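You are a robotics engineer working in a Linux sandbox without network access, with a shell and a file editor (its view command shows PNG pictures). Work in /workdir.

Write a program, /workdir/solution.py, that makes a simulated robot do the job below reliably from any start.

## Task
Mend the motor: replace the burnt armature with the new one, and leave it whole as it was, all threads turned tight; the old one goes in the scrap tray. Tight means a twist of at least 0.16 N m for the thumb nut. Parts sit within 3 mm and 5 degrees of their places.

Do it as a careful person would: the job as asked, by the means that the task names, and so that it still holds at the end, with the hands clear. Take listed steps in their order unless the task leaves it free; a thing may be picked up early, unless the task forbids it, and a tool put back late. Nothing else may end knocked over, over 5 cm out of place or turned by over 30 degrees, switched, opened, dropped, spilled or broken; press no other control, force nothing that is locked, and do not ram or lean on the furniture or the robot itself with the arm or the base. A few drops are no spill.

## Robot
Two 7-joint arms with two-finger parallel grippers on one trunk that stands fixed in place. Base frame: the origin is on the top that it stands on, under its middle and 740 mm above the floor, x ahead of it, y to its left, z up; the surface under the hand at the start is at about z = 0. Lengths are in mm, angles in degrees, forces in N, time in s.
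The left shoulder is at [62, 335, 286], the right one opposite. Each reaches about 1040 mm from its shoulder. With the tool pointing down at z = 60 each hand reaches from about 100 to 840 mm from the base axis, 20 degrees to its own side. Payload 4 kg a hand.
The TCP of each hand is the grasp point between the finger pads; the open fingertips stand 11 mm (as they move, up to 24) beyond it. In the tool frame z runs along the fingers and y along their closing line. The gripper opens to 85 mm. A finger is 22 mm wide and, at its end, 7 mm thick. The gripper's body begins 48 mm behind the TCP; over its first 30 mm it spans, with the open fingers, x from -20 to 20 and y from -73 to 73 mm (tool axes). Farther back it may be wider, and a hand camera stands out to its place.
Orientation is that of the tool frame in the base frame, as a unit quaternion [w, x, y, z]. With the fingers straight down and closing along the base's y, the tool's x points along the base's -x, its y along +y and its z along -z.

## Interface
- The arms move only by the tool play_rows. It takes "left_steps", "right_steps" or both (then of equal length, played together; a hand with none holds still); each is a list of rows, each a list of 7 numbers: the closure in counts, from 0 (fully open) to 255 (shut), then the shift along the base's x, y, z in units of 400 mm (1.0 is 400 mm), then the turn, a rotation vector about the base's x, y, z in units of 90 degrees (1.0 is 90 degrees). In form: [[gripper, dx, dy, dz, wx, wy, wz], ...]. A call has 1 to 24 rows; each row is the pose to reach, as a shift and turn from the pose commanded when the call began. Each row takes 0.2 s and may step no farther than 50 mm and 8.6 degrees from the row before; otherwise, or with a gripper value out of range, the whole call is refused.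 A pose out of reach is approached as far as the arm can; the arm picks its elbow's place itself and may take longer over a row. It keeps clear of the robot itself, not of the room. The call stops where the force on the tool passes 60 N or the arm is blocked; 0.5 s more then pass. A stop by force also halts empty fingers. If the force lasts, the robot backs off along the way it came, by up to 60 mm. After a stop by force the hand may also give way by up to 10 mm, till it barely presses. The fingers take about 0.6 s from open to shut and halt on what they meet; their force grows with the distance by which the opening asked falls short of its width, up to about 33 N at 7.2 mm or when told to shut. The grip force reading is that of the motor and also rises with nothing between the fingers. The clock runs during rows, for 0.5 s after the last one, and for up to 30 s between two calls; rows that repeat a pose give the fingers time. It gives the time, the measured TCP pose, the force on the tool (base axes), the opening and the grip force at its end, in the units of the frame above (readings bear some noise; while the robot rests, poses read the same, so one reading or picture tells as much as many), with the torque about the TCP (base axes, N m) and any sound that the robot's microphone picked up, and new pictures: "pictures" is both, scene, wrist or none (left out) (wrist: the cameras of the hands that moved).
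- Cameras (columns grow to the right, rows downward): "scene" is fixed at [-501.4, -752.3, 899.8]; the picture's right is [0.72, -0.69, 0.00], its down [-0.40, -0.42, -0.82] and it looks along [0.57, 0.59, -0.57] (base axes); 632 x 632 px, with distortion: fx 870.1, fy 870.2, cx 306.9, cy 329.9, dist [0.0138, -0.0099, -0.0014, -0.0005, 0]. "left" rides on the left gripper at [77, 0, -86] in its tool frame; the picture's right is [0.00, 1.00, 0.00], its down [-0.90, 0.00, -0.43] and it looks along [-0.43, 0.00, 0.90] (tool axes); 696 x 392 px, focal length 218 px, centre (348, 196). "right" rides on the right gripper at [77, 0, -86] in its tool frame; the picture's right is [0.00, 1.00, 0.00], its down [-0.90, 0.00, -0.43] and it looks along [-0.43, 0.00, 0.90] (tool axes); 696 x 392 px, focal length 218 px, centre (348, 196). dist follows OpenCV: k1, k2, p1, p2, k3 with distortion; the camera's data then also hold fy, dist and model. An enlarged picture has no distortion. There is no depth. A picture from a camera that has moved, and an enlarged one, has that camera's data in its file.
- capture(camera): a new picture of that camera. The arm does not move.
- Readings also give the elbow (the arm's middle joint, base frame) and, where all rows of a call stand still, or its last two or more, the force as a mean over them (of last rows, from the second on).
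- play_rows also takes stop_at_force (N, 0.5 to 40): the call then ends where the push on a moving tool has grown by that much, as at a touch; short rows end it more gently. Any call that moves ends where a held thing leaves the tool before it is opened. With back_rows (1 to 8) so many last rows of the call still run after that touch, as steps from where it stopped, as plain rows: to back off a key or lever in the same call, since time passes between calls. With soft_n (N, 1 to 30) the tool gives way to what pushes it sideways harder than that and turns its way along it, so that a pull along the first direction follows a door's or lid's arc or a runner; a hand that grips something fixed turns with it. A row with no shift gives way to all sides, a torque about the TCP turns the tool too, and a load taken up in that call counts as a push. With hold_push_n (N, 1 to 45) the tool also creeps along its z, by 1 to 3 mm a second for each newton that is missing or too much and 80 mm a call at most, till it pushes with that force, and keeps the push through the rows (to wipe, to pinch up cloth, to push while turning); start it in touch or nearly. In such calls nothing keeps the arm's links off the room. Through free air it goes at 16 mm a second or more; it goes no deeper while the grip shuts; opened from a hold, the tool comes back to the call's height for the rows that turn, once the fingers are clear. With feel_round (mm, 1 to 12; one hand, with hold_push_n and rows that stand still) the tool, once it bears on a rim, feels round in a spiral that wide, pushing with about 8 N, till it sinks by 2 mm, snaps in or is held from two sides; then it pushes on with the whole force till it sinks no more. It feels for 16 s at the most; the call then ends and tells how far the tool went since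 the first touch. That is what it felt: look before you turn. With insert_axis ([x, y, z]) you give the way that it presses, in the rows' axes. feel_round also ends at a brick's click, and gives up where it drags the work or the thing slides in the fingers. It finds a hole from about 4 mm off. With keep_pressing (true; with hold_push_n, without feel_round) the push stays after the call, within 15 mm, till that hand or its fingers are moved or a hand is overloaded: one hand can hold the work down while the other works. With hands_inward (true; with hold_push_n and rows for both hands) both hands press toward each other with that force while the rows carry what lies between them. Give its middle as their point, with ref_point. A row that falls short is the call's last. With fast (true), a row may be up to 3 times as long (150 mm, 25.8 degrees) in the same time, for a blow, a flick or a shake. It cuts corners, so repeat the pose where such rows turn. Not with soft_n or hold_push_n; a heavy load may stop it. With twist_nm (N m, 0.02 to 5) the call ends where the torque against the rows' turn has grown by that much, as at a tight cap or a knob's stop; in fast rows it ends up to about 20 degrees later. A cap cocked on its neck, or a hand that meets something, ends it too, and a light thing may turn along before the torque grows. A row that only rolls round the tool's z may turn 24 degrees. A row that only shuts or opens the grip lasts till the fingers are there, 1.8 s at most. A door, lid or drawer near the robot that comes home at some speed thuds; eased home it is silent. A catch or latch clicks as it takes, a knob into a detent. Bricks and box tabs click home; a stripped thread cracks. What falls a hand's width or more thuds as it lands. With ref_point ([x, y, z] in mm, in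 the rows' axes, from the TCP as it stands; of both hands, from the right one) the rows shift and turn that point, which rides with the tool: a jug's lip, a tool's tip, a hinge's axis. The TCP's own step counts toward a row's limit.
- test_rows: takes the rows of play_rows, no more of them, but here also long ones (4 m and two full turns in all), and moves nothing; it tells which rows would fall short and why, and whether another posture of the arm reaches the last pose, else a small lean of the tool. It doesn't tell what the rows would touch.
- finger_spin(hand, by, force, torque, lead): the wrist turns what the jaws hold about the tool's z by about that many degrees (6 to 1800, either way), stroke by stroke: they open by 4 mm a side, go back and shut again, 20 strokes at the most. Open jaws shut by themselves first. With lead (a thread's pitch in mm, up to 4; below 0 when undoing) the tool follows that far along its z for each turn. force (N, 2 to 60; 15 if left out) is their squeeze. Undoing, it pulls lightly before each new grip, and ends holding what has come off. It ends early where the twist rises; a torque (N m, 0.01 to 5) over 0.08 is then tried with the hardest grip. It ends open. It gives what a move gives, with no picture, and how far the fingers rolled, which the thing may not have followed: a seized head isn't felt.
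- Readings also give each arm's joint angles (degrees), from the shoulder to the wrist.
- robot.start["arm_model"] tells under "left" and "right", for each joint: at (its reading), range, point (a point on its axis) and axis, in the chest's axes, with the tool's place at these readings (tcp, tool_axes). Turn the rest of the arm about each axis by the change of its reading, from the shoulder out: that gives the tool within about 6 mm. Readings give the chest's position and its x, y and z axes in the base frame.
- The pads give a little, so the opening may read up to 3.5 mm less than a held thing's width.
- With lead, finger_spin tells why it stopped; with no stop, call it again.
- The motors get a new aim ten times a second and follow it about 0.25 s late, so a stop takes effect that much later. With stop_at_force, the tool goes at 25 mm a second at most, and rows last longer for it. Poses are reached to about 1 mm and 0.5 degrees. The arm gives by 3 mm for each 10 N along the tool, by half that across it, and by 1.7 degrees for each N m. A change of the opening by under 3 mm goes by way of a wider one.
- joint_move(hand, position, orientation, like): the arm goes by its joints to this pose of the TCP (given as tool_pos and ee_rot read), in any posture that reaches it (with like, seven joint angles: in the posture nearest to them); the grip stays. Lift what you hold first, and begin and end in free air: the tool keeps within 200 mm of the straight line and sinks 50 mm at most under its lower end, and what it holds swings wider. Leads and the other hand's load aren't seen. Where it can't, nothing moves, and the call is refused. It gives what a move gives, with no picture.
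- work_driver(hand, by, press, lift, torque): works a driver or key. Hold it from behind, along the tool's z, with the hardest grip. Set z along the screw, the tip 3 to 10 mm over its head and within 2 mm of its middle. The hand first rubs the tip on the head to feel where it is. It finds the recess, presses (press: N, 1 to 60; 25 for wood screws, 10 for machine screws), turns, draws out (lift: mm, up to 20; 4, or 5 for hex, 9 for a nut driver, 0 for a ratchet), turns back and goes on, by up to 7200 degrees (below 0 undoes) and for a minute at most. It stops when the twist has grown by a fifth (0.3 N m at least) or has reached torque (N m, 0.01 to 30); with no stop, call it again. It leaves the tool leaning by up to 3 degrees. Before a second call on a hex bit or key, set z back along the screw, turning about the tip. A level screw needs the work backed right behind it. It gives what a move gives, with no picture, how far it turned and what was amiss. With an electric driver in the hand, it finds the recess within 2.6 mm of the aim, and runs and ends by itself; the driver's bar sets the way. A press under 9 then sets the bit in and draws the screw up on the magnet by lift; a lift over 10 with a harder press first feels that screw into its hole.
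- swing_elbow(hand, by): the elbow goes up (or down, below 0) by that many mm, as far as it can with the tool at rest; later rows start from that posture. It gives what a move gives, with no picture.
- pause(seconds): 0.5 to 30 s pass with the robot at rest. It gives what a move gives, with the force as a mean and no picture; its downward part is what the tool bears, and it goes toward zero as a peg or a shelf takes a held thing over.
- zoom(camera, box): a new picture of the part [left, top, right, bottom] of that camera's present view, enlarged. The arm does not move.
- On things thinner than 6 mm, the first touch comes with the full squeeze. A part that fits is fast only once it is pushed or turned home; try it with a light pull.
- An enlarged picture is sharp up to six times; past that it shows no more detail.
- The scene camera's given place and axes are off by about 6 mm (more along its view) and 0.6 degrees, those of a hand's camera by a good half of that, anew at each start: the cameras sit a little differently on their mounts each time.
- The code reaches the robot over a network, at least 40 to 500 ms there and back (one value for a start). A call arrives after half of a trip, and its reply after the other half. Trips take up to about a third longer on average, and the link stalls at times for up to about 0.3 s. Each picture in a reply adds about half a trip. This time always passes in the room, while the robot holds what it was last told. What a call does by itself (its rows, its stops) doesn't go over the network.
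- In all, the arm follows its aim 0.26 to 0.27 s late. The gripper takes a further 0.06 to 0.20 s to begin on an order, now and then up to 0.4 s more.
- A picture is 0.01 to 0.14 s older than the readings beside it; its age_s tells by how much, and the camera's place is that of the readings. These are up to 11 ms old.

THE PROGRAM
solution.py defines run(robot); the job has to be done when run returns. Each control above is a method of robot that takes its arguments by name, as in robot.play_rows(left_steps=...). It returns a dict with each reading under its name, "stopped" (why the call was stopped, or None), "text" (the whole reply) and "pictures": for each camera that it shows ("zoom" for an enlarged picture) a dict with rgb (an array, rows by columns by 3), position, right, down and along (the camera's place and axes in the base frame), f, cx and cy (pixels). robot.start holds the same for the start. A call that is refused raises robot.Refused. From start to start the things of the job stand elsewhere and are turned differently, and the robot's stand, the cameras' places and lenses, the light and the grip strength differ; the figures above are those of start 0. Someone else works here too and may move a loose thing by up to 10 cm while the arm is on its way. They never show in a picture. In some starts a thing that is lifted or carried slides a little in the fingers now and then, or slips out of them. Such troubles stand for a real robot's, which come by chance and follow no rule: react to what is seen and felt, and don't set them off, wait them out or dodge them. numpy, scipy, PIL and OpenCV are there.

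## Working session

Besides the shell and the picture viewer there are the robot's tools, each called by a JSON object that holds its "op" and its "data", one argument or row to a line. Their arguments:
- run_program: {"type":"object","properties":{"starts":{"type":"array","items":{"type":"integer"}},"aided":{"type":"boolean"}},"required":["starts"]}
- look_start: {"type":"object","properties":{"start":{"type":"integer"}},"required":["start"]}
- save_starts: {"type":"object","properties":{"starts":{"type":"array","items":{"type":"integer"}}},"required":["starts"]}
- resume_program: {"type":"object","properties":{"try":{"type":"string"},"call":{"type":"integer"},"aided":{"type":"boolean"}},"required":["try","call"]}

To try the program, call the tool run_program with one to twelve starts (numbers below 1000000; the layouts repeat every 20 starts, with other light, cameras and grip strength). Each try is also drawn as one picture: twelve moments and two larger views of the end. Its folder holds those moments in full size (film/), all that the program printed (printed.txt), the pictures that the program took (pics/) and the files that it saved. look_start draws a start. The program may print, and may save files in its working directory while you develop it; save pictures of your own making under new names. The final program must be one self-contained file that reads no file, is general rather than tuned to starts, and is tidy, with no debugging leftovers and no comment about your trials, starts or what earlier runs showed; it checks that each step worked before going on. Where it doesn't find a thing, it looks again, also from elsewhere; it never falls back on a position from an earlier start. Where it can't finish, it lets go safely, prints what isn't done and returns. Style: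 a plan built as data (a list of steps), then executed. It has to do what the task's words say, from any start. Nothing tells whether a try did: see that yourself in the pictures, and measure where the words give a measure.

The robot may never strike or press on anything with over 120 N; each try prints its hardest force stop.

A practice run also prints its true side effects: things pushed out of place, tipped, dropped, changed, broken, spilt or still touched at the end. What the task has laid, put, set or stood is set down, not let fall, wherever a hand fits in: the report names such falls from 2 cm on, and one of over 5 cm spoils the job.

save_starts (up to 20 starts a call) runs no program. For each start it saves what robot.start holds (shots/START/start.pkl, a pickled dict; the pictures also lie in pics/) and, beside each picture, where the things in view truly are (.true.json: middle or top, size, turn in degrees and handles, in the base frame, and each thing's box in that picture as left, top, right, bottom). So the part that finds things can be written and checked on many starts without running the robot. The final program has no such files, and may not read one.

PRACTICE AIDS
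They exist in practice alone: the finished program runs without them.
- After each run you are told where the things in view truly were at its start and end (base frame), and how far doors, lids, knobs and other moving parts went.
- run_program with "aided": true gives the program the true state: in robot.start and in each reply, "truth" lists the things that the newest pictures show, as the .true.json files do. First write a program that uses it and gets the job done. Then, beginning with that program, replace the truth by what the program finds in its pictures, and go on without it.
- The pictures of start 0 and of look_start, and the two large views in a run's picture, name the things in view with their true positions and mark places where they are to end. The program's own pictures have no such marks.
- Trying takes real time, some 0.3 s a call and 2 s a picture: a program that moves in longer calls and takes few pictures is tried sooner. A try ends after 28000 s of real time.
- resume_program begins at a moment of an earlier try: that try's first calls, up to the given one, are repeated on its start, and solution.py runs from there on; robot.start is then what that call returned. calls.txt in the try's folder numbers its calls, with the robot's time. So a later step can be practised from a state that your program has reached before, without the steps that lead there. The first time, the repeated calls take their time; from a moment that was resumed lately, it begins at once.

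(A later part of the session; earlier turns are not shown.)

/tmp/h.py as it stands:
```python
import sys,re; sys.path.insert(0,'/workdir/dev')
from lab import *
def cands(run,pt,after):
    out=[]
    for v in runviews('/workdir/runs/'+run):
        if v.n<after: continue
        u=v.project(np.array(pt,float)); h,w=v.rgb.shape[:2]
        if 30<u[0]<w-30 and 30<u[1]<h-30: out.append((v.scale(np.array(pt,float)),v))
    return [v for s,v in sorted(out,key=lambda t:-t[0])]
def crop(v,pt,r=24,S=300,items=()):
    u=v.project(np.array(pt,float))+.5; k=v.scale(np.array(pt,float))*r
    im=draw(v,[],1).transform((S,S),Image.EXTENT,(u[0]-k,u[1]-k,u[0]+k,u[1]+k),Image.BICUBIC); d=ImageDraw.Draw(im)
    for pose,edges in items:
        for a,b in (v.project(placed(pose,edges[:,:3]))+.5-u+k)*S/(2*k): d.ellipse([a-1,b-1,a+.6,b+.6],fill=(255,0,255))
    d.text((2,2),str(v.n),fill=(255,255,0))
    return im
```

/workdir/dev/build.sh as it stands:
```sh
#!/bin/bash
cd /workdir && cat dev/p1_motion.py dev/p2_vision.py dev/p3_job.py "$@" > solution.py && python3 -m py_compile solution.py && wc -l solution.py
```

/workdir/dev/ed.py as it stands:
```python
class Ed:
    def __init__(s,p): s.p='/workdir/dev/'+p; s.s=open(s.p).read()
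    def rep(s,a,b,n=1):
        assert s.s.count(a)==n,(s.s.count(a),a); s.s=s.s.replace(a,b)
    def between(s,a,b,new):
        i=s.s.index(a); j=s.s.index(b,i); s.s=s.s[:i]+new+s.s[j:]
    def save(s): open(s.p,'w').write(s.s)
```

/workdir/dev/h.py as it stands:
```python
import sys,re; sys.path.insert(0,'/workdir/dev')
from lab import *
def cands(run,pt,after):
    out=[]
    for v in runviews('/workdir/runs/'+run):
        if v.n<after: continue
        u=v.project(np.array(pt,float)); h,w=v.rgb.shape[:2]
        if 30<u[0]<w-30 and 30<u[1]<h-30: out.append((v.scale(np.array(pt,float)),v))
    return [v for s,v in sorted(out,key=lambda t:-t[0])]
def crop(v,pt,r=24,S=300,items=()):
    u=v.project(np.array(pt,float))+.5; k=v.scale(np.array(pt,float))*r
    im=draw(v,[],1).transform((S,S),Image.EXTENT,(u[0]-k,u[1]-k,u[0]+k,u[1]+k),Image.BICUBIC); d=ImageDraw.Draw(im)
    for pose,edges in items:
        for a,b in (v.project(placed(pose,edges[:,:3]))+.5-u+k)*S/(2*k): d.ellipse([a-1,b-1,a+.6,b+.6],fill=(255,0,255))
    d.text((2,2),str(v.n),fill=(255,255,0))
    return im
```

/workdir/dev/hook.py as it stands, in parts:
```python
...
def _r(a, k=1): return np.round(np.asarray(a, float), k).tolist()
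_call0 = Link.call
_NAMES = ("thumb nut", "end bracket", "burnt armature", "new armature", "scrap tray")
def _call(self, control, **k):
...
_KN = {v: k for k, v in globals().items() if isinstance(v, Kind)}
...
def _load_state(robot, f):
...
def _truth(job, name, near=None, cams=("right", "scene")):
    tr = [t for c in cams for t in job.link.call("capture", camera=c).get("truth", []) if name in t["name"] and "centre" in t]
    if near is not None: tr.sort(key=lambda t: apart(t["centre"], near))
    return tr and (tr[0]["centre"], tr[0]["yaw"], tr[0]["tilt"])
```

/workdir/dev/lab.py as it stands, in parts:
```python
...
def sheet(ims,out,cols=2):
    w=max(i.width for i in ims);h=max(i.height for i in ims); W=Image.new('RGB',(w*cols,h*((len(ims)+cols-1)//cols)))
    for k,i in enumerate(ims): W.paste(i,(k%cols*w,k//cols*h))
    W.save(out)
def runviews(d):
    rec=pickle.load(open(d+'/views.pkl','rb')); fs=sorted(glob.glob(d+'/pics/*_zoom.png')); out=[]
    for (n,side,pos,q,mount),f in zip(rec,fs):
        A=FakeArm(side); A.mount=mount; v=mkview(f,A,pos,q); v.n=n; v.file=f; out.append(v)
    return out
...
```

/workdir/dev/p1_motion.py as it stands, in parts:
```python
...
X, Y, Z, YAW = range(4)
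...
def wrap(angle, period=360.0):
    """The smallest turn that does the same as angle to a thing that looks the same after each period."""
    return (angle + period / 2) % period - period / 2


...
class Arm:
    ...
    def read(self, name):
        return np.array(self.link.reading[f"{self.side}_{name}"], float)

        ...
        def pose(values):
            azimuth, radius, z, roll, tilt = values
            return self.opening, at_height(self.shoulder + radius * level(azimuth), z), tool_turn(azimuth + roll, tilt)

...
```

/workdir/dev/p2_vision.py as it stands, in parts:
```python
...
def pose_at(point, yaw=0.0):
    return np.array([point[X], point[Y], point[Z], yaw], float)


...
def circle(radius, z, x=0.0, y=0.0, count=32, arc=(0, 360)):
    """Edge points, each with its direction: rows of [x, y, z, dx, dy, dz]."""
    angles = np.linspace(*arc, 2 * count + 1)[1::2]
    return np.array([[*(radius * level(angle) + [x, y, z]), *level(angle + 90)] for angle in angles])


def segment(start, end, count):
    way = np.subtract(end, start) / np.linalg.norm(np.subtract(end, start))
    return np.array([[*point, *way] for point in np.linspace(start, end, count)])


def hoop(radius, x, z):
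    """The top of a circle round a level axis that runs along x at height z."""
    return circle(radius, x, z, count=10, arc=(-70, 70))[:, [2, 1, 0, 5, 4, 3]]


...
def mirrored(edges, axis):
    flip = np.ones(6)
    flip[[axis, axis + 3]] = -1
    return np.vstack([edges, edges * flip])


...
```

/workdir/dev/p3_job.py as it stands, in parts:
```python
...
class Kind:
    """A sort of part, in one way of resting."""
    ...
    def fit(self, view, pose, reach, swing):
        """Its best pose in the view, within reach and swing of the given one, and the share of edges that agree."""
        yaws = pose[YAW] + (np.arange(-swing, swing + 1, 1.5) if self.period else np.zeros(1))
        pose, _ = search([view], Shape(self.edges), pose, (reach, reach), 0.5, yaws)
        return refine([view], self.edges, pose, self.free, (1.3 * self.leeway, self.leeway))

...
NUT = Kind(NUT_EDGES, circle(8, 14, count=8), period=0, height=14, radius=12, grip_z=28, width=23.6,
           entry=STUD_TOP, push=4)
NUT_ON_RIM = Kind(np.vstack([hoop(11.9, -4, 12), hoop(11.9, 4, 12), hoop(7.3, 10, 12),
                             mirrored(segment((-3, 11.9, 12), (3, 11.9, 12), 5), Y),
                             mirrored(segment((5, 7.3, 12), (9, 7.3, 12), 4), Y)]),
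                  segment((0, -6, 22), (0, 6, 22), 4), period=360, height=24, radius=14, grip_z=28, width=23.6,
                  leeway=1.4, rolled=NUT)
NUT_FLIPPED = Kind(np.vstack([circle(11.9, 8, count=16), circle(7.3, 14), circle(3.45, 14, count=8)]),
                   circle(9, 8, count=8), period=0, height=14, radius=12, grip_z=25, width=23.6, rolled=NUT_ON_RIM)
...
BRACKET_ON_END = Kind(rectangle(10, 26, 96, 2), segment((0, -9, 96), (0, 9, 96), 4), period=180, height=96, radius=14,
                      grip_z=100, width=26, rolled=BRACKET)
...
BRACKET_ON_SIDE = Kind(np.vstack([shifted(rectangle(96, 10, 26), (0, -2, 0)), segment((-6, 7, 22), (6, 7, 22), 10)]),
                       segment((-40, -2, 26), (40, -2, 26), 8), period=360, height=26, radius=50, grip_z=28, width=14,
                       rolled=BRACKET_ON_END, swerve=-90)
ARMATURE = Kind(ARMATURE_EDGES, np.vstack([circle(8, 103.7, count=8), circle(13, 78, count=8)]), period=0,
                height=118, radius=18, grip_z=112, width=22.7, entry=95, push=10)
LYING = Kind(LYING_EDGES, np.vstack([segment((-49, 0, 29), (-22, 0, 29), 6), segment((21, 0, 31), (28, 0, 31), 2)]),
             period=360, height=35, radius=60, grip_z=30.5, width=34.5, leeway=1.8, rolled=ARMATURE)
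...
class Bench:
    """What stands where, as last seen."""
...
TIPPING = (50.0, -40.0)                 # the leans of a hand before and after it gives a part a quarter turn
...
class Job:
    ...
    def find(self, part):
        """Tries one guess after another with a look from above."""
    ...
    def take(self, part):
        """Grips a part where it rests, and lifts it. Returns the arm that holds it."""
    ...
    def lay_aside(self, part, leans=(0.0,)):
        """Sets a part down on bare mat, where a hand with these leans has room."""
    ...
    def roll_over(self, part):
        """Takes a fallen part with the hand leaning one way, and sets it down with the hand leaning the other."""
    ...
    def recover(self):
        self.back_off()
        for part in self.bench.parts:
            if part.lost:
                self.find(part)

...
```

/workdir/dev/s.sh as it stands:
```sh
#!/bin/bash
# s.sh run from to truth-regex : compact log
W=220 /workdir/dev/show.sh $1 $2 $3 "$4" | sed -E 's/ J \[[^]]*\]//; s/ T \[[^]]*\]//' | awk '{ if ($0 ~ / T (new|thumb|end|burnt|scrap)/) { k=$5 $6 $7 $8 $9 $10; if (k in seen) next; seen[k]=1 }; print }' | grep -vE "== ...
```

```bash
cd /workdir && cat dev/show.sh; C=170 dev/s.sh 028_start73 160 260 "thumb" | grep -v "view\|> search\|> refine" | head -120
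```

```text
#!/bin/bash
# show.sh run from to [truth-name-regex]
awk -v a=$2 -v b=$3 '$1>=a && $1<=b' /workdir/runs/$1/log.txt | awk -v k="${4:-XXXX}" '!/ T (scrap|new|burnt|end|thumb)/ || $0 ~ (" T (" k ")")' | grep -vE "view [0-9]|> search \[|== (sight|carry|let_go) " | sed -E 's/\{.(stop_at_force|twist_nm).: ([0-9.]+)\}/\2/; s/\.0([],])/\1/g; s/ +/ /g; s/play_ //' | cut -c1-${W:-210}
 160 443.9 r 6 [343.2, -343.7, 190.5] F [0.7, 0.1, 0.5] gap 24.1 41.8 
 160 443.9 T thumb nut [350, -238, 7] 17.0 0
 160 443.9 T thumb nut [343, -344, 169] 137.0 1
 161 443.9 T thumb nut [343, -343, 169] 137.0 1
 162 445.2 r 2 [349, -295.3, 190.6] F [0.1, 0.2, 0.2] gap 24.1 42.2 
 162 445.2 T thumb nut [349, -295, 169] 137.0 1
 162 445.2 == set_down ['first nut', '']
 163 447.1 r 6 [351.5, -294.7, 47.6] F [0.1, 0.2, -0.5] gap 24.1 41.4 
 163 447.1 T thumb nut [352, -294, 26] 137.0 1
 164 450.8 r 19 3.0 [350.5, -294.5, 28.4] F [-0.2, 0, -0.2] gap 24.1 41.6 stopped in row 15 (right hand): the force on the tool changed by as much as was asked; the
 164 450.8 T thumb nut [351, -294, 7] 137.0 1
 165 451.9 r 1 [350.4, -294.5, 28.4] F [0.4, -0.1, 0.1] gap 35.4 0.1 
 165 451.9 T thumb nut [351, -294, 7] 137.0 0
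 166 454.0 r 7 [349.9, -294.2, 190.3] F [0.7, 0.3, -0.9] gap 35.4 0.0 
 166 454.0 == best_grip ['first nut', '']
 167 455.9 r 6 [350.5, -294.1, 189.9] F [0.5, 0, 0.3] gap 39.8 0.1 
 169 457.1 r 1 [350.5, -294.1, 189.9] F [0.2, -1.4, 0.4] gap 39.8 0.1 
 170 459.2 r 7 [348.5, -285.9, 189.7] F [-0.6, 0.4, 0.1] gap 39.8 0.1 
 170 459.2 == descend ['right', 'first nut', '']
 171 464.9 r 24 6.0 [348.9, -285.3, 94.4] F [0.2, 0.6, 1] gap 39.8 0.1 
 172 468.9 r 17 6.0 [347.2, -286, 25.7] F [0.5, -0.3, -0.9] gap 39.8 0.0 
 172 468.9 == shut_on ['right', 'first nut']
 173 470.2 r 1 [347.3, -286, 25.8] F [0.2, -0.6, 0.5] gap 24.2 41.5 
 174 471.8 r 4 [347.9, -284.5, 111.4] F [0.5, -0.5, -1.1] gap 24.2 41.7 
 174 471.8 T thumb nut [351, -293, 92] 137.0 0
 175 475.7 r 16 [354.9, -302.4, 109.8] F [0.2, 0.3, -0.9] gap 24.2 41.8 
 175 475.7 T thumb nut [348, -285, 101] -158.0 90
 176 481.2 r 24 3.0 [354.1, -302.7, 50.1] F [-0.4, -0.6, -0.1] gap 24.2 41.9 
 176 481.2 T thumb nut [347, -285, 41] -158.0 90
 177 484.4 r 14 3.0 [353.6, -301.9, 24] F [0.5, 0.3, 0.3] gap 24.2 42.2 stopped in row 12 (right hand): the force on the tool changed by as much as was asked; the 
 177 484.4 T thumb nut [347, -284, 15] -158.0 90
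 178 486.0 r 1 [353.6, -301.9, 24] F [-0.1, 0.1, -0.4] gap 35.3 0.1 
 178 486.0 T thumb nut [348, -284, 12] -159.0 90
 179 488.1 r 7 [374.1, -352.2, 69.4] F [0.1, 0.1, 0.3] gap 35.3 0.1 
 180 490.2 r 7 [374, -353.2, 219.2] F [0.4, -0.4, 0.2] gap 35.3 0.1 
 181 492.7 r 9 [373.9, -351.9, 260] F [-0.2, 0.1, -1.1] gap 35.3 0.1 
 181 492.7 == find ['first nut']
 182 493.6 r 1 [376.1, -353.3, 299.8] F [0.7, 0.5, 0.6] gap 35.3 0.0 
 183 498.1 r 19 [358.9, -293, 299.8] F [0.3, 0.2, -0.6] gap 35.3 0.1 
 184 498.1 found first nut NUT_ON_RIM [349.1, -286.3, 0, 470]
 185 498.1 captu r 0 None F None T None gap None None J nan ['taken']
 186 498.1 captu s 0 None F None T None gap None None J nan ['taken']
 186 498.1 == roll_over ['first nut']
 186 498.1 == best_grip ['first nut', '']
 186 498.1 == best_grip ['first nut', '']
 187 502.5 r 14 [349, -285.9, 189.7] F [-0.1, -1.3, -0.3] gap 39.5 0.0 
 189 503.9 r 2 [348.9, -286.2, 189.7] F [-0.9, -0.8, 0.4] gap 39.5 0.0 
 189 503.9 == descend ['right', 'first nut', '']
 190 509.4 r 24 6.0 [348.1, -286.1, 94.9] F [-1, 0.3, -0.1] gap 39.5 0.0 
 191 512.1 r 10 6.0 [347.7, -287.5, 55.1] F [-0.9, 0.5, -0.1] gap 39.5 0.1 
 191 512.1 T thumb nut [280, -269, 12] 97.0 90
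 192 512.1 !! sight Setback('the first nut is not where it was')
 192 512.1 == recover []
 193 516.0 r 14 [348.6, -287.6, 190.4] F [0.2, 0, -0.4] gap 39.5 0.0 
 193 516.0 == find ['first nut']
 194 517.2 r 3 [348.3, -286.1, 300] F [-0.1, -0.9, -0.8] gap 39.5 0.0 
 195 520.5 r 13 [357.1, -285.1, 299.8] F [-0.2, 0.4, -0.3] gap 39.5 0.1 
 197 522.2 r 3 [357.6, -285.6, 377.9] F [0, -0.1, -0.9] gap 39.5 0.0 
 198 525.5 joint r 0 [464, -401.2, 380.3] F [0.4, 0, 0.8] gap 39.5 0.0 
 199 528.0 r 9 [309.3, -249.6, 340.1] F [-0.8, 0.6, -0.6] gap 39.5 0.0 
 201 530.8 r 8 [251.9, -50.7, 339.9] F [0.9, -0.5, -0.1] gap 39.5 0.1 
 203 533.4 r 7 [253, 150.8, 340.6] F [0.3, -0.2, 0.7] gap 39.5 0.1 
 205 546.8 r 14 [162.9, 179.9, 298.7] F [0.9, 0, -1.1] gap 39.5 0.0 
 207 548.0 r 1 [162.7, 179.8, 299.7] F [-0.4, -0.7, 0.2] gap 39.5 0.0 
 208 552.7 r 20 [347.3, -247.3, 300.1] F [-0.1, 0.4, -0.4] gap 39.5 0.0 
 209 552.7 found first nut NUT_ON_RIM [282.9, -268.4, 0, 548.9]
 210 552.7 captu r 0 None F None T None gap None None J nan ['taken']
 211 552.7 captu s 0 None F None T None gap None None J nan ['taken']
 211 552.7 == roll_over ['first nut']
 211 552.7 == best_grip ['first nut', '']
 211 552.7 == best_grip ['first nut', '']
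 212 555.0 r 3 [348.3, -247.9, 377.7] F [-0.5, -0.5, 0.5] gap 39.5 0.1 
 213 557.5 joint r 0 [464.5, -400.9, 379.9] F [-0.4, -0.3, -0.8] gap 39.5 0.1 
 214 563.0 l 24 [389.5, -174.9, 219.3] F [0.6, -0.3, -0.7] gap 39.4 0.0 
 215 565.1 l 7 [282.7, -269.8, 189.9] F [0.1, -0.2, 0.5] gap 39.4 0.2 
 217 566.4 l 1 [283.2, -268.6, 190] F [0.2, -0.6, 1.6] gap 39.4 0.0 
 217 566.4 == descend ['left', 'first nut', '']
 218 571.8 l 24 6.0 [283.3, -268.4, 95.5] F [0.6, -0.4, 0.4] gap 39.4 0.0 
 219 574.5 l 10 6.0 [283.1, -269, 55.5] F [0.6, 0.4, -0.3] gap 39.4 0.1 
 220 574.5 == descend ['left', 'first nut', '']
 221 576.9 l 7 6.0 [282.8, -269, 27.3] F [-0.7, 0.6, 0.4] gap 39.4 0.1 
 223 578.1 l 1 [281.3, -268.4, 28.3] F [-0.3, -1, 0.7] gap 39.4 0.1 
 224 579.0 l 1 [281.5, -268, 27.7] F [0.6, 0.8, 0] gap 39.4 0.1 
 225 579.9 l 1 [281, -268.8, 27.7] F [-0.1, 0.4, 0] gap 39.4 0.0 
 226 581.2 l 1 [281.2, -268.8, 27.7] F [0, 0.7, -1] gap 27.6 0.1 
 226 581.2 == shut_on ['left', 'first nut']
 227 582.5 l 1 [281.2, -268.8, 27.7] F [0.2, -0.1, 0.3] gap 23.9 41.8 
 227 582.5 == lift ['left', 'first nut', '']
 228 584.5 l 7 [281.1, -268.9, 191.3] F [1.3, 0.5, 0.1] gap 23.9 41.3 
 228 584.5 T thumb nut [279, -269, 176] 97.0 90
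 228 584.5 == lay_aside ['first nut', '']
 228 584.5 == roomy_heading ['left', 'first nut', '', '', '']
 229 590.1 l 24 [385.1, -151.4, 189.4] F [-0.1, -0.2, 0.3] gap 23.9 41.4 
 229 590.1 T thumb nut [386, -150, 174] -45.0 90
 230 591.0 l 1 [386.2, -149.8, 189.7] F [-0.3, -0.3, -0.9] gap 23.9 42.0 
 230 591.0 T thumb nut [387, -149, 174] -46.0 90
 232 592.3 l 2 [351.2, -184.8, 188] F [0, 0.4, -1.1] gap 23.9 41.8 
 232 592.3 T thumb nut [352, -184, 172] -46.0 90
 232 592.3 == set_down ['first nut', '']
 233 594.2 l 6 [351.6, -184.7, 48.9] F [-0.7, 0.4, 0.8] gap 23.9 42.4 
 233 594.2 T thumb nut [353, -184, 33] -46.0 90
 234 598.2 l 19 3.0 [350.8, -185.3, 27.7] F [0, 0.2, -0.7] gap 23.9 42.1 stopped in row 17 (left hand): the force on the tool changed by as much as was asked; the 
 234 598.2 T thumb nut [352, -184, 12] -46.0 90
 235 599.2 l 1 [350.8, -185.3, 27.6] F [-0.7, 0.1, -0.5] gap 35.7 0.1 
 235 599.2 T thumb nut [353, -186, 12] -46.0 90
 236 601.4 l 7 [350.3, -185.4, 188.2] F [0.7, 0.2, 0] gap 35.7 0.1 
 236 601.4 == best_grip ['first nut', '']
 237 602.5 l 2 [351.8, -185.6, 189.2] F [0, -0.3, 0.6] gap 39.5 0.1 
 239 603.9 l 2 [352.1, -188.5, 189.1] F [0, -0.1, 0.3] gap 39.5 0.1 
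 240 606.0 l 7 [345.5, -194.7, 189.7] F [-1.1, 1.1, 0.5] gap 39.5 0.1 
 240 606.0 == descend ['left', 'first nut', '']
 241 611.5 l 24 6.0 [345.5, -194.1, 92.2] F [-0.2, -0.1, 0.6] gap 39.5 0.1 
 242 615.5 l 17 6.0 [344.9, -193.5, 25.5] F [0.6, 0.3, -0.2] gap 39.5 0.1 
 242 615.5 == shut_on ['left', 'first nut']
 243 617.0 l 1 [345.1, -193.6, 26.7] F [-0.7, 0.3, 0.2] gap 23.1 41.4 
 244 618.5 l 4 [345.9, -194.1, 108.9] F [0, -0.2, -0.4] gap 23.1 41.7 
 244 618.5 T thumb nut [354, -186, 94] -46.0 90
 245 622.5 l 15 [359, -182, 109.4] F [0.5, 0, -0.3] gap 23.1 42.2 
 245 622.5 T thumb nut [348, -192, 98] -29.0 0
 246 628.0 l 24 3.0 [359, -182.3, 49.9] F [-0.6, 0, 0.6] gap 23.1 41.8 
```

View /workdir/runs/028_start73/film.png

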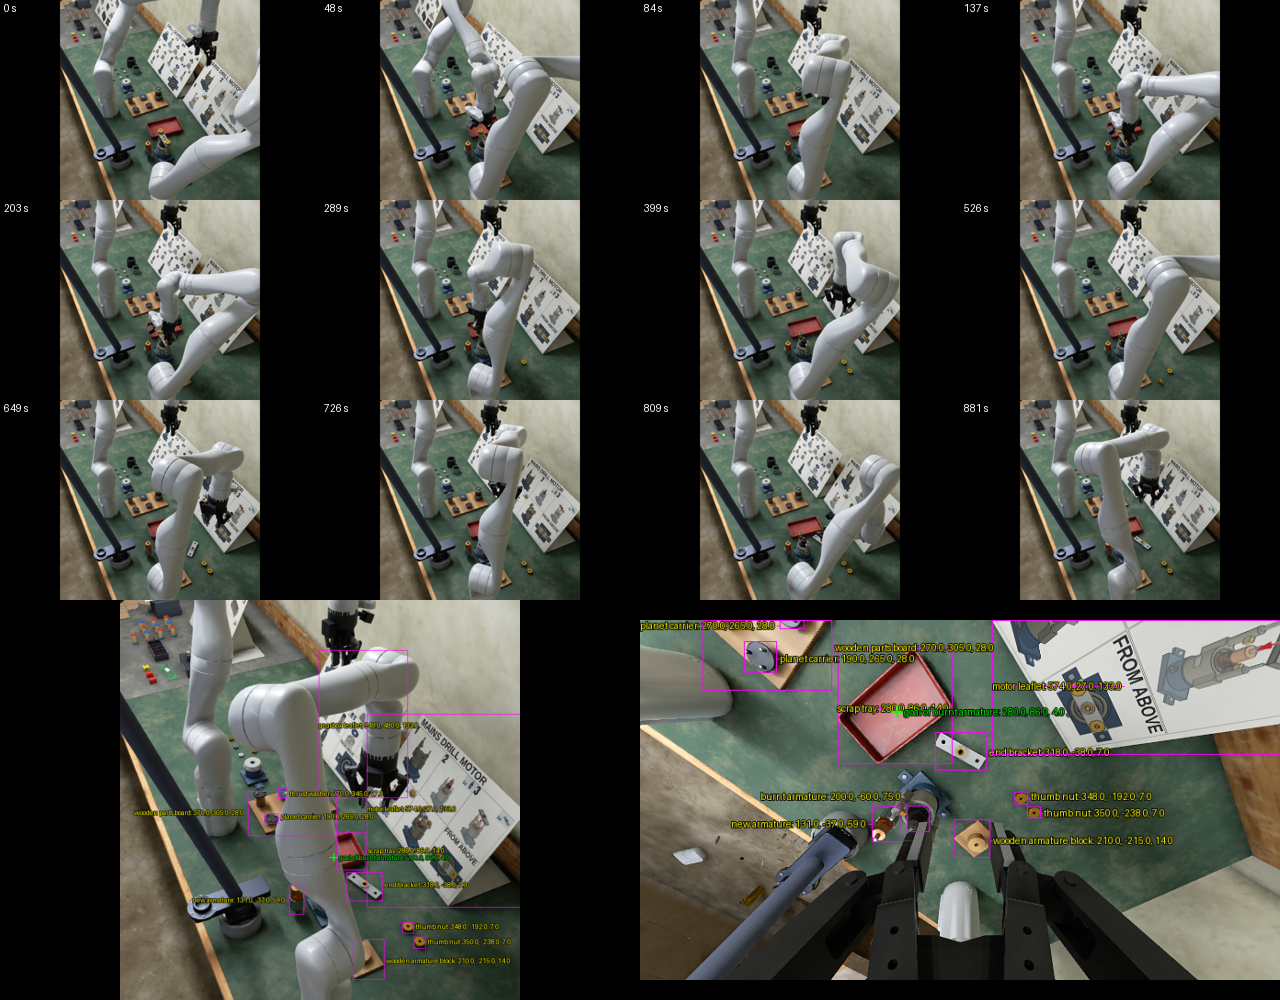

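```bash
cd /workdir && sed -i 's/"new armature", "scrap tray")/"new armature", "scrap tray", "motor leaflet")/' dev/hook.py && sed -i 's/scrap|new|burnt|end|thumb/scrap|new|burnt|end|thumb|motor/' dev/show.sh && sed -i 's/new|thumb|end|burnt|scrap/new|thumb|end|burnt|scrap|motor/' dev/s.sh && cat > /tmp/a.py <<'EOF'
exec(open('/workdir/dev/h.py').read())
ims=[]
KN={k:v for k,v in globals().items() if isinstance(v,Kind)}
B=Bench()
for run,n,pt,part,r in (('028_start73',184,(348,-284,0),B.nuts[0],24),('028_start73',188,(348,-284,0),B.nuts[0],24),('028_start73',209,(280,-269,0),B.nuts[0],24),('028_start73',216,(280,-269,0),B.nuts[0],24),('028_start73',220,(280,-269,0),B.nuts[0],24),('028_start73',222,(280,-269,0),B.nuts[0],24),('028_start73',238,(353,-186,0),B.nuts[0],24),('028_start72',191,(355,-195,0),B.nuts[0],24),
   ('028_start73',298,(317,-39,0),B.bracket,40),('028_start73',355,(320,-38,0),B.bracket,40),('028_start72',266,(362,-92,0),B.bracket,40),('028_start72',328,(361,-94,0),B.bracket,40)):
    v=min(runviews('/workdir/runs/'+run),key=lambda v:abs(v.n-n))
    res=[(*k.fit(v,pose_at(pt),12,k.period/2),name,k) for name,k in KN.items() if k in part.kinds]
    print(run,v.n,[(n,round(a,2)) for p,a,n,k in res], max(res,key=lambda t:t[1])[0])
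    p,a,n,k=max(res,key=lambda t:t[1])
    ims.append(crop(v,np.add(pt,(0,0,k.height*.75)),r,300,[(p,k.edges)]))
sheet(ims,'/tmp/h.png',4)
EOF
python3 /tmp/a.py
```

```text
028_start73 184 [('NUT', 0.37), ('NUT_ON_RIM', 0.62), ('NUT_FLIPPED', 0.41)] [ 348.98 -286.36    0.    109.86]
028_start73 188 [('NUT', 0.4), ('NUT_ON_RIM', 0.5), ('NUT_FLIPPED', 0.38)] [ 349.92 -286.46    0.    104.19]
028_start73 209 [('NUT', 0.44), ('NUT_ON_RIM', 0.71), ('NUT_FLIPPED', 0.48)] [ 282.91 -268.43    0.   -171.95]
028_start73 216 [('NUT', 0.46), ('NUT_ON_RIM', 0.65), ('NUT_FLIPPED', 0.45)] [ 282.86 -268.63    0.   -172.57]
028_start73 220 [('NUT', 0.35), ('NUT_ON_RIM', 0.71), ('NUT_FLIPPED', 0.43)] [ 282.28 -268.35    0.   -177.69]
028_start73 222 [('NUT', 0.46), ('NUT_ON_RIM', 0.67), ('NUT_FLIPPED', 0.36)] [ 281.1  -268.9     0.   -161.38]
028_start73 238 [('NUT', 0.4), ('NUT_ON_RIM', 0.73), ('NUT_FLIPPED', 0.45)] [ 351.64 -188.      0.     45.32]
028_start72 191 [('NUT', 0.4), ('NUT_ON_RIM', 0.71), ('NUT_FLIPPED', 0.46)] [ 354.82 -197.18    0.     82.84]
028_start73 298 [('BRACKET', 0.16), ('BRACKET_ON_END', 1.0), ('BRACKET_FLIPPED', 0.14), ('BRACKET_ON_SIDE', 0.29)] [317.74 -40.82   0.   -70.33]
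028_start73 355 [('BRACKET', 0.19), ('BRACKET_ON_END', 1.0), ('BRACKET_FLIPPED', 0.1), ('BRACKET_ON_SIDE', 0.29)] [318.96 -35.8    0.   -70.81]
028_start72 266 [('BRACKET', 0.16), ('BRACKET_ON_END', 1.0), ('BRACKET_FLIPPED', 0.1), ('BRACKET_ON_SIDE', 0.21)] [361.72 -94.1    0.    83.91]
028_start72 328 [('BRACKET', 0.1), ('BRACKET_ON_END', 1.0), ('BRACKET_FLIPPED', 0.17), ('BRACKET_ON_SIDE', 0.2)] [360.72 -92.11   0.    83.63]
```

View /tmp/h.png

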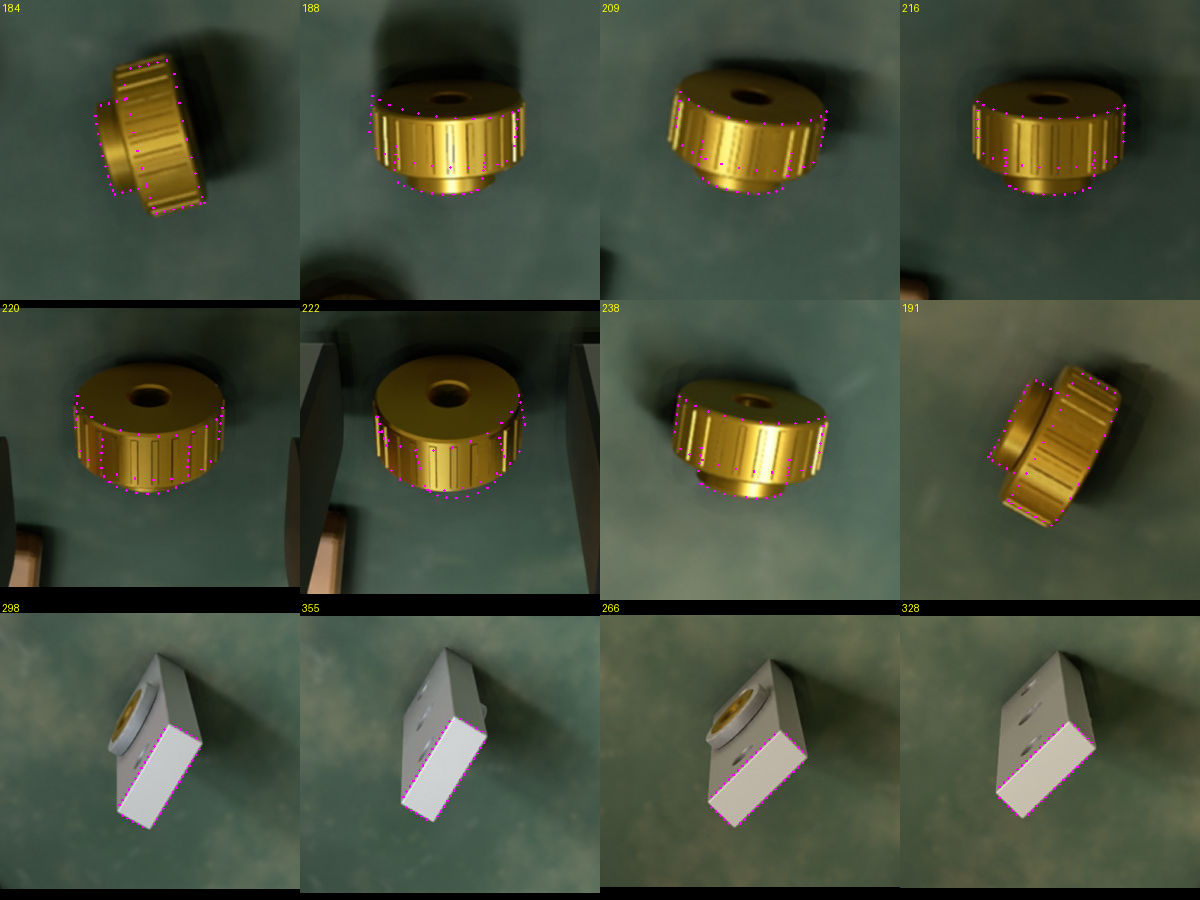

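```bash
cd /workdir && cat > /tmp/a.py <<'EOF'
exec(open('/workdir/dev/h.py').read())
V={r:runviews('/workdir/runs/'+r) for r in ('028_start73','028_start72','027_start66')}
g=lambda r,n:min(V[r],key=lambda v:abs(v.n-n))
S=[(g('028_start73',n),pose_at(p,y)) for n,p,y in ((184,(349,-286,0),111),(188,(349,-286,0),111),(209,(282,-269,0),187),(216,(282,-269,0),187),(220,(282,-269,0),187),(222,(282,-269,0),187),(238,(352,-188,0),44))]+[(g('028_start72',191),pose_at((355,-197,0),84))]
for R in (11.6,11.9):
  for t in (9,9.5,10):
    for L in (13.6,14):
      for lee in (1.0,1.4):
        E=np.vstack([hoop(R,-t/2,12),hoop(R,t/2,12),hoop(7.3,L-t/2,12),mirrored(segment((-3.5,R,12),(3.5,R,12),5),Y)])
        k=Kind(**{**vars(NUT_ON_RIM),'edges':E,'leeway':lee})
        r=[k.fit(v,p,4,9) for v,p in S]
        print(R,t,L,lee,np.array([a for p,a in r]),np.array([wrap(p[3]-q[3]) for (p,a),(v,q) in zip(r,S)]).round())
S=[(g('027_start66',n),pose_at((257,29,0))) for n in (493,503,546)]
for R in (11.5,11.9):
  for z in (9,10):
    for rc in (7.1,7.3,7.5):
      for rh in (3.45,3.9):
        k=Kind(**{**vars(NUT_FLIPPED),'edges':np.vstack([circle(R,z,count=24),circle(rc,14),circle(rh,14,count=12)])})
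        print(R,z,rc,rh,np.array([k.fit(v,p,4,9)[1] for v,p in S]))
EOF
python3 /tmp/a.py
```

```text
11.6 9 13.6 1.0 [0.8  0.82 0.85 0.85 0.55 0.72 0.78 0.68] [  0.   2.   1.   0.  -5. -11.   1.  -1.]
11.6 9 13.6 1.4 [0.93 0.78 0.82 0.9  0.72 0.78 0.88 0.8 ] [ 0. -0.  2.  1. -4. -8.  1.  0.]
11.6 9 14 1.0 [0.65 0.68 0.78 0.72 0.57 0.57 0.68 0.72] [  0.   3.   2.   0.  -4. -11.  -0.   0.]
11.6 9 14 1.4 [0.9  0.82 0.8  0.85 0.68 0.78 0.8  0.7 ] [ 0.  3.  2.  0. -3. -9.  1. -0.]
11.6 9.5 13.6 1.0 [0.85 0.82 0.8  0.95 0.68 0.62 0.85 0.72] [ 1.  2.  2.  1. -3. -9. -0.  1.]
11.6 9.5 13.6 1.4 [0.88 0.82 0.85 0.93 0.72 0.75 0.95 0.82] [ 0.  3.  3.  2. -2. -3.  0.  1.]
11.6 9.5 14 1.0 [0.85 0.7  0.7  0.9  0.6  0.72 0.85 0.78] [  1.   3.  -2.   1.  -1. -11.  -1.   0.]
11.6 9.5 14 1.4 [0.88 0.78 0.78 0.93 0.65 0.75 0.9  0.82] [ 1. -1. -4.  1. -1. -8. -1.  1.]
11.6 10 13.6 1.0 [0.82 0.78 0.88 0.93 0.68 0.75 0.85 0.72] [ 1.  2.  2.  1. -1.  1. -1.  0.]
11.6 10 13.6 1.4 [0.85 0.82 0.75 0.85 0.7  0.78 0.88 0.9 ] [ 0.  3.  3.  2. -1. -4. -1.  0.]
11.6 10 14 1.0 [0.8  0.65 0.7  0.85 0.65 0.65 0.82 0.78] [ 1.  1. -1.  2. -0. -5. -1.  0.]
11.6 10 14 1.4 [0.85 0.78 0.7  0.88 0.68 0.72 0.9  0.97] [ 1. -2.  3.  2. -1. -4. -1.  0.]
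11.9 9 13.6 1.0 [0.82 0.85 0.8  0.85 0.68 0.78 0.78 0.65] [ 0.  2.  2.  2. -3. -4. -2. -1.]
11.9 9 13.6 1.4 [0.88 0.8  0.8  0.88 0.8  0.72 0.85 0.7 ] [ 1.  2.  3.  3. -3. -7. -2. -0.]
11.9 9 14 1.0 [0.62 0.57 0.7  0.72 0.68 0.78 0.72 0.65] [-0.  2.  2.  1. -3. -5. -1.  1.]
11.9 9 14 1.4 [0.88 0.75 0.8  0.8  0.78 0.7  0.8  0.62] [ 0.  4.  2.  4. -3. -9. -3. -1.]
11.9 9.5 13.6 1.0 [0.85 0.82 0.8  0.93 0.68 0.68 0.85 0.7 ] [ 1.  0. -2.  2. -1. -6. -3.  1.]
11.9 9.5 13.6 1.4 [0.95 0.85 0.68 0.93 0.85 0.75 0.88 0.8 ] [  1.   0.  -2.   2.  -2. -10.  -2.   1.]
11.9 9.5 14 1.0 [0.82 0.78 0.8  0.9  0.75 0.62 0.9  0.68] [ 1. -1.  1.  1. -2. -5. -3.  1.]
11.9 9.5 14 1.4 [0.88 0.78 0.82 0.93 0.78 0.75 0.9  0.62] [  1.   3.   2.   2.  -2. -10.  -3.   0.]
11.9 10 13.6 1.0 [0.88 0.65 0.75 0.88 0.75 0.65 0.82 0.68] [ 0.  2. -3.  1. -0. -6. -1.  0.]
11.9 10 13.6 1.4 [0.82 0.82 0.65 0.82 0.82 0.68 0.85 0.82] [ 2.  2.  3.  1. -0. -7. -1. -0.]
11.9 10 14 1.0 [0.75 0.6  0.7  0.8  0.75 0.68 0.8  0.7 ] [ 1.  1.  2.  2. -0. -6. -2.  1.]
11.9 10 14 1.4 [0.82 0.8  0.8  0.93 0.85 0.68 0.9  0.85] [ 1.  0.  2.  2. -0. -4. -2.  1.]
11.5 9 7.1 3.45 [0.81 0.78 0.78]
11.5 9 7.1 3.9 [0.69 0.68 0.94]
11.5 9 7.3 3.45 [0.85 0.79 0.79]
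11.5 9 7.3 3.9 [0.72 0.68 0.94]
11.5 9 7.5 3.45 [0.65 0.75 0.68]
11.5 9 7.5 3.9 [0.68 0.66 0.82]
11.5 10 7.1 3.45 [0.85 0.9  0.78]
11.5 10 7.1 3.9 [0.78 0.74 0.97]
11.5 10 7.3 3.45 [0.88 0.91 0.78]
11.5 10 7.3 3.9 [0.85 0.74 0.96]
11.5 10 7.5 3.45 [0.78 0.84 0.66]
11.5 10 7.5 3.9 [0.74 0.68 0.87]
11.9 9 7.1 3.45 [0.81 1.   0.72]
11.9 9 7.1 3.9 [0.78 0.85 0.91]
11.9 9 7.3 3.45 [0.84 0.97 0.78]
11.9 9 7.3 3.9 [0.76 0.84 0.96]
11.9 9 7.5 3.45 [0.74 0.94 0.62]
11.9 9 7.5 3.9 [0.71 0.76 0.74]
11.9 10 7.1 3.45 [0.82 0.96 0.78]
11.9 10 7.1 3.9 [0.76 0.81 0.97]
11.9 10 7.3 3.45 [0.87 0.97 0.78]
11.9 10 7.3 3.9 [0.82 0.84 0.96]
11.9 10 7.5 3.45 [0.75 0.96 0.59]
11.9 10 7.5 3.9 [0.75 0.82 0.76]
```

```bash
cd /workdir && python3 - <<'EOF'
exec(open('/workdir/dev/ed.py').read())
e=Ed('p3_job.py')
e.between("NUT_ON_RIM = Kind(","\nBRACKET = Kind(",'''NUT_ON_RIM = Kind(np.vstack([mirrored(hoop(11.7, 4.8, 12), X), hoop(7.3, 8.8, 12),
                             mirrored(segment((-3.5, 11.7, 12), (3.5, 11.7, 12), 5), Y)]),
                  segment((0, -6, 22), (0, 6, 22), 4), period=360, height=24, radius=14, grip_z=28, width=23.6,
                  leeway=1.2, rolled=NUT)
NUT_FLIPPED = Kind(np.vstack([circle(11.9, 10, count=24), circle(7.2, 14), circle(3.6, 14, count=12)]),
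                   circle(9, 10, count=8), period=0, height=14, radius=12, grip_z=26, width=23.6, rolled=NUT_ON_RIM)
''')
e.save()
EOF
ls runs/028_start73/*.pkl runs/028_start72/*.pkl; grep STEP runs/028_start73/log.txt | tail -3; grep STEP runs/028_start72/log.txt | tail -1; sed -n 140,150p runs/028_start73/calls.txt | cut -c1-120
```

```text
runs/028_start72/state_10.pkl
runs/028_start72/state_105.pkl
runs/028_start72/state_120.pkl
runs/028_start72/state_140.pkl
runs/028_start72/state_143.pkl
runs/028_start72/state_151.pkl
runs/028_start72/state_23.pkl
runs/028_start72/state_35.pkl
runs/028_start72/state_45.pkl
runs/028_start72/state_73.pkl
runs/028_start72/state_81.pkl
runs/028_start72/views.pkl
runs/028_start73/state_10.pkl
runs/028_start73/state_105.pkl
runs/028_start73/state_112.pkl
runs/028_start73/state_132.pkl
runs/028_start73/state_135.pkl
runs/028_start73/state_143.pkl
runs/028_start73/state_23.pkl
runs/028_start73/state_35.pkl
runs/028_start73/state_45.pkl
runs/028_start73/state_69.pkl
runs/028_start73/state_76.pkl
runs/028_start73/views.pkl
 132  397.8 #### STEP look at the new armature again
 135  401.6 #### STEP look over the bench
 143  416.1 #### STEP rolls
 151  438.7 #### STEP rolls
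140 413.7 s play_rows
141 413.8 s zoom
142 416.1 s play_rows
143 416.2 s zoom
144 421.4 s play_rows
145 421.6 s zoom
146 422.6 s play_rows
147 428.0 s play_rows
148 431.2 s play_rows
149 431.3 s zoom
150 433.1 s play_rows
```

```bash
cd /workdir && cat > dev/t_roll2.py <<'EOF'

def _variant(part, name, **changes):
    k = Kind(**{**vars(part.kind), **changes}); _KN[k] = name; part.kind = k
def _step(job, part, f):
    was = _KN[part.kind]
    try: f(); note = ""
    except Setback as e:
        note = str(e)
        try: job.recover()
        except Setback as e2: note += " / " + str(e2); part.lost = False
    print(_ST["n"], was, "->", _KN[part.kind], _r(part.pose, 0), _truth(job, part.name if "nut" not in part.name else "nut", part.pose), note)
def _forget(job, part):
    part.pose = None; part.kind = part.kinds[0]; _step(job, part, lambda: job.find(part))
def _right(job, part):
    for _ in range(3):
        if part.kind.rolled: _step(job, part, lambda: job.roll_over(part))
def run(robot):
    job = _load_state(robot, "/workdir/runs/028_start73/state_143.pkl"); b = job.bench
    nut = b.nuts[0]
    _variant(nut, "up", rolled=NUT_ON_RIM, swerve=180); _step(job, nut, lambda: job.roll_over(nut))
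    nut.pose[YAW] += 180; _variant(nut, "reversed", edges=nut.kind.edges * [-1, -1, 1, -1, -1, 1], rolled=NUT_FLIPPED); _step(job, nut, lambda: job.roll_over(nut))
    _forget(job, nut); _right(job, nut)
    br = b.bracket
    _variant(br, "up", rolled=BRACKET_ON_END, swerve=180); _step(job, br, lambda: job.roll_over(br))
    br.pose[YAW] += 90; _variant(br, "across", edges=br.kind.edges[:, [1, 0, 2, 4, 3, 5]], width=14, rolled=BRACKET_ON_SIDE); _step(job, br, lambda: job.roll_over(br))
    _forget(job, br); _right(job, br)
    a = b.new
    job.take(a); job.lay_aside(a, TIPPING); _step(job, a, lambda: job.find(a))
    for k in range(3):
        if a.kind is ARMATURE:
            _variant(a, "up", rolled=LYING, swerve=180, width=34.5, height=104, grip_z=60); _step(job, a, lambda: job.roll_over(a))
        _right(job, a)
EOF
dev/build.sh dev/hook.py dev/t_roll2.py
```

```text
1381 solution.py
```

{"op": "resume_program", "data": {
  "try": "028_start73",
  "call": 143,
  "aided": true
}}

```text
start 73: the program ran to its end; ended at 1111 s after 375 calls; force stops 0; side effects: none; picture: runs/029_start73/film.png
truly, at the start (base frame, mm): new armature middle [131.0, -37.0, 59.0], turned 41.0 degrees; end bracket middle [200.0, -60.0, 129.0], turned -90.0 degrees; thumb nut middle [200.0, -24.0, 139.0], turned -90.0 degrees; thumb nut middle [200.0, -96.0, 139.0], turned -90.0 degrees; burnt armature middle [200.0, -60.0, 75.0], turned -90.0 degrees; scrap tray top [280.0, 86.0, 4.0], turned -97.0 degrees; motor leaflet middle [565.0, 25.0, 133.0], turned -92.0 degrees; wooden armature block middle [210.0, -215.0, 14.0], turned -90.0 degrees; drill motor middle [350.0, 305.0, 53.0], turned 90.0 degrees; scrap tray middle [280.0, 86.0, 14.0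], turned -97.0 degrees
truly, at the end (base frame, mm): new armature middle [281.0, -134.0, 59.0], turned -174.0 degrees; end bracket middle [317.0, -42.0, 7.0], turned -71.0 degrees; thumb nut middle [306.0, -185.0, 7.0], turned 17.0 degrees; thumb nut middle [361.0, -189.0, 7.0], turned -123.0 degrees; burnt armature middle [200.0, -60.0, 75.0], turned -90.0 degrees; scrap tray top [280.0, 86.0, 4.0], turned -97.0 degrees; wooden armature block middle [210.0, -215.0, 14.0], turned -90.0 degrees; scrap tray middle [280.0, 86.0, 14.0], turned -97.0 degrees; motor leaflet middle [566.0, 25.0, 133.0], turned -92.0 degrees
42 up -> NUT_ON_RIM [345.0, -288.0, 0.0, 471.0] ([344.0, -287.0, 12.0], -158.0, 90) 
82 reversed -> NUT_FLIPPED [349.0, -299.0, 0.0, 113.0] ([348.0, -299.0, 7.0], 97.0, 180) 
94 NUT -> NUT_FLIPPED [349.0, -298.0, 0.0, 0.0] ([348.0, -299.0, 7.0], 97.0, 180) 
138 NUT_FLIPPED -> NUT_ON_RIM [358.0, -173.0, 0.0, -79.0] ([358.0, -175.0, 12.0], 12.0, 90) 
181 NUT_ON_RIM -> NUT [362.0, -188.0, 0.0, 101.0] ([361.0, -189.0, 7.0], -123.0, 0) 
220 up -> BRACKET_ON_END [319.0, -42.0, 0.0, 289.0] ([318.0, -41.0, 48.0], 109.0, 90) 
234 across -> across [318.0, -43.0, 0.0, 380.0] ([318.0, -41.0, 48.0], 110.0, 90) the fingers closed to 10 mm on the end bracket
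247 BRACKET -> BRACKET_ON_END [319.0, -42.0, 0.0, -71.0] ([318.0, -41.0, 48.0], 110.0, 90) 
267 BRACKET_ON_END -> BRACKET [317.0, -41.0, 0.0, 289.0] ([317.0, -42.0, 7.0], -71.0, 0) 
304 ARMATURE -> LYING [392.0, -121.0, 0.0, 198.0] ([399.0, -119.0, 17.0], 109.0, 90) 
341 LYING -> LYING [280.0, -135.0, 0.0, 250.0] ([281.0, -134.0, 59.0], -174.0, 0) the left arm fell short of its aim / the left arm fell short of its aim
345 LYING -> LYING [280.0, -135.0, 0.0, 250.0] ([281.0, -134.0, 59.0], -174.0, 0) the left arm fell short of its aim / the left arm fell short of its aim
349 LYING -> LYING [280.0, -135.0, 0.0, 250.0] ([281.0, -134.0, 59.0], -174.0, 0) the left arm fell short of its aim / the left arm fell short of its aim
353 LYING -> LYING [280.0, -135.0, 0.0, 250.0] ([281.0, -134.0, 59.0], -174.0, 0) the left arm fell short of its aim / the left arm fell short of its aim
357 LYING -> LYING [280.0, -135.0, 0.0, 250.0] ([281.0, -134.0, 59.0], -174.0, 0) the left arm fell short of its aim / the left arm fell short of its aim
361 LYING -> LYING [280.0, -135.0, 0.0, 250.0] ([281.0, -134.0, 59.0], -174.0, 0) the left arm fell short of its aim / the left arm fell short of its aim
365 LYING -> LYING [280.0, -135.0, 0.0, 250.0] ([281.0, -134.0, 59.0], -174.0, 0) the left arm fell short of its aim / the left arm fell short of its aim
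369 LYING -> LYING [280.0, -135.0, 0.0, 250.0] ([281.0, -134.0, 59.0], -174.0, 0) the left arm fell short of its aim / the left arm fell short of its aim
373 LYING -> LYING [280.0, -135.0, 0.0, 250.0] ([281.0, -134.0, 59.0], -174.0, 0) the left arm fell short of its aim / the left arm fell short of its aim
```

```bash
cd /workdir && W=260 dev/show.sh 029_start73 304 345 "new" | grep -v "> refine\|best_grip" | sed -E 's/ T \[[^]]*\] gap/ gap/' | cut -c1-230 | tail -48; grep "T motor leaflet" runs/029_start73/log.txt | awk '{k=$6 $7 $8 $9; if(!(k in s)){s[k]=1; print}}'; grep "T motor leaflet" runs/029_start73/log.txt | wc -l
```

```text
 331 1063.7 T new armature [282, -128, 17] 160.0 90
 331 1063.7 == descend ['left', 'new armature', '']
 332 1069.2 l 24 6.0 [284.1, -125.7, 97.3] F [-0.4, -0.6, -0.3] gap 51.0 0.0 J [0, 62, -58, 118, 2, 5, 77] 
 332 1069.2 T new armature [282, -128, 17] 160.0 90
 333 1073.4 l 18 6.0 [283.6, -126, 26.4] F [0.2, -0.4, -0.2] gap 51.0 0.0 J [2, 72, -54, 117, 6, -2, 80] 
 333 1073.4 T new armature [282, -128, 17] 160.0 90
 333 1073.4 == shut_on ['left', 'new armature']
 334 1075.2 l 1 [283.4, -125.9, 26.7] F [1, -0.4, 0.7] gap 35.1 41.7 J [2, 72, -54, 117, 6, -1, 80] 
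 334 1075.2 T new armature [283, -128, 17] 160.0 90
 335 1076.7 l 4 [284.2, -125.3, 109.8] F [-0.2, 0.6, -3.8] gap 35.1 42.0 J [-0, 60, -60, 117, 2, 6, 74] 
 335 1076.7 T new armature [283, -127, 100] 160.0 90
 336 1080.4 l 15 [277.7, -143.2, 111] F [-0.1, 0.4, -3] gap 35.1 41.8 J [77, 66, -2, 45, 22, 104, 31] 
 336 1080.4 T new armature [281, -134, 109] -174.0 0
 337 1085.5 l 24 3.0 [277.8, -142.7, 61.1] F [-0.1, 0.2, -2.9] gap 35.1 41.7 J [76, 69, -2, 46, 22, 99, 29] stopped in row 22 (left hand): the force on the tool changed by as much as was asked; the 
 337 1085.5 T new armature [281, -134, 59] -174.0 0
 338 1087.1 l 1 [277.8, -142.6, 61] F [0.3, -0.7, -0.7] gap 46.9 0.1 J [76, 69, -2, 46, 22, 99, 29] 
 338 1087.1 T new armature [281, -134, 59] -174.0 0
 339 1089.4 l 8 [262.1, -184.2, 114.7] F [0.6, 0.5, -0.1] gap 46.9 0.0 J [79, 74, -1, 26, 22, 115, 34] 
 339 1089.4 T new armature [281, -134, 59] -174.0 0
 340 1091.0 l 5 [262.4, -183.6, 157.1] F [-0.4, 0, -0.4] gap 46.9 0.0 J [84, 71, 27, 24, -0, 118, 43] ['left hand out of reach, approached as far as the arm can: row 3 (row 3: joint 6 at its end (1 is at the shoulder); short by 19
 340 1091.0 T new armature [281, -134, 59] -174.0 0
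 340 1091.0 !! roll_over Setback('the left arm fell short of its aim')
 340 1091.0 == recover []
 340 1091.0 == back_off []
 341 1092.1 l 4 [261.9, -183.2, 166.8] F [-0.1, -0.6, 0.2] gap 46.9 0.1 J [85, 70, 32, 26, -3, 117, 44] ['left hand out of reach, approached as far as the arm can: row 2 (row 2: joint 6 at its end (1 is at the shoulder); short by 
 341 1092.1 T new armature [281, -134, 59] -174.0 0
 341 1092.1 !! back_off Setback('the left arm fell short of its aim')
 341 1092.1 !! recover Setback('the left arm fell short of its aim')
 342 1092.1 captu r 0 None F None T None gap None None J nan ['taken']
 342 1092.1 T new armature [281, -134, 59] -174.0 0
 343 1092.1 captu s 0 None F None T None gap None None J nan ['taken']
 343 1092.1 T new armature [281, -134, 59] -174.0 0
 343 1092.1 == roll_over ['new armature']
 343 1092.1 == take ['new armature']
 343 1092.1 == reach_round ['new armature']
 343 1092.1 == approach ['new armature']
 344 1093.5 l 3 [262.1, -183, 166.9] F [0, -0.5, 0.3] gap 46.9 0.1 J [85, 70, 32, 26, -3, 117, 44] ['left hand out of reach, approached as far as the arm can: row 1 (row 1: the arm would meet the other arm; short by 31.0 mm and 0.
 344 1093.5 T new armature [281, -134, 59] -174.0 0
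 344 1093.5 !! approach Setback('the left arm fell short of its aim')
 344 1093.5 !! reach_round Setback('the left arm fell short of its aim')
 344 1093.5 !! take Setback('the left arm fell short of its aim')
 344 1093.5 !! roll_over Setback('the left arm fell short of its aim')
 344 1093.5 == recover []
 344 1093.5 == back_off []
 345 1094.4 l 3 [262.1, -183, 166.9] F [1, -0.4, 0.2] gap 46.9 0.0 J [85, 70, 32, 26, -3, 117, 44] ['left hand out of reach, approached as far as the arm can: row 1 (row 1: the arm would meet the other arm; short by 8.0 mm and 0.0
 345 1094.4 T new armature [281, -134, 59] -174.0 0
 345 1094.4 !! back_off Setback('the left arm fell short of its aim')
 345 1094.4 !! recover Setback('the left arm fell short of its aim')
   1  417.5         T motor leaflet [565.0, 25.0, 133.0] -92.0 0
 291  988.3         T motor leaflet [566.0, 25.0, 133.0] -92.0 0
348
```

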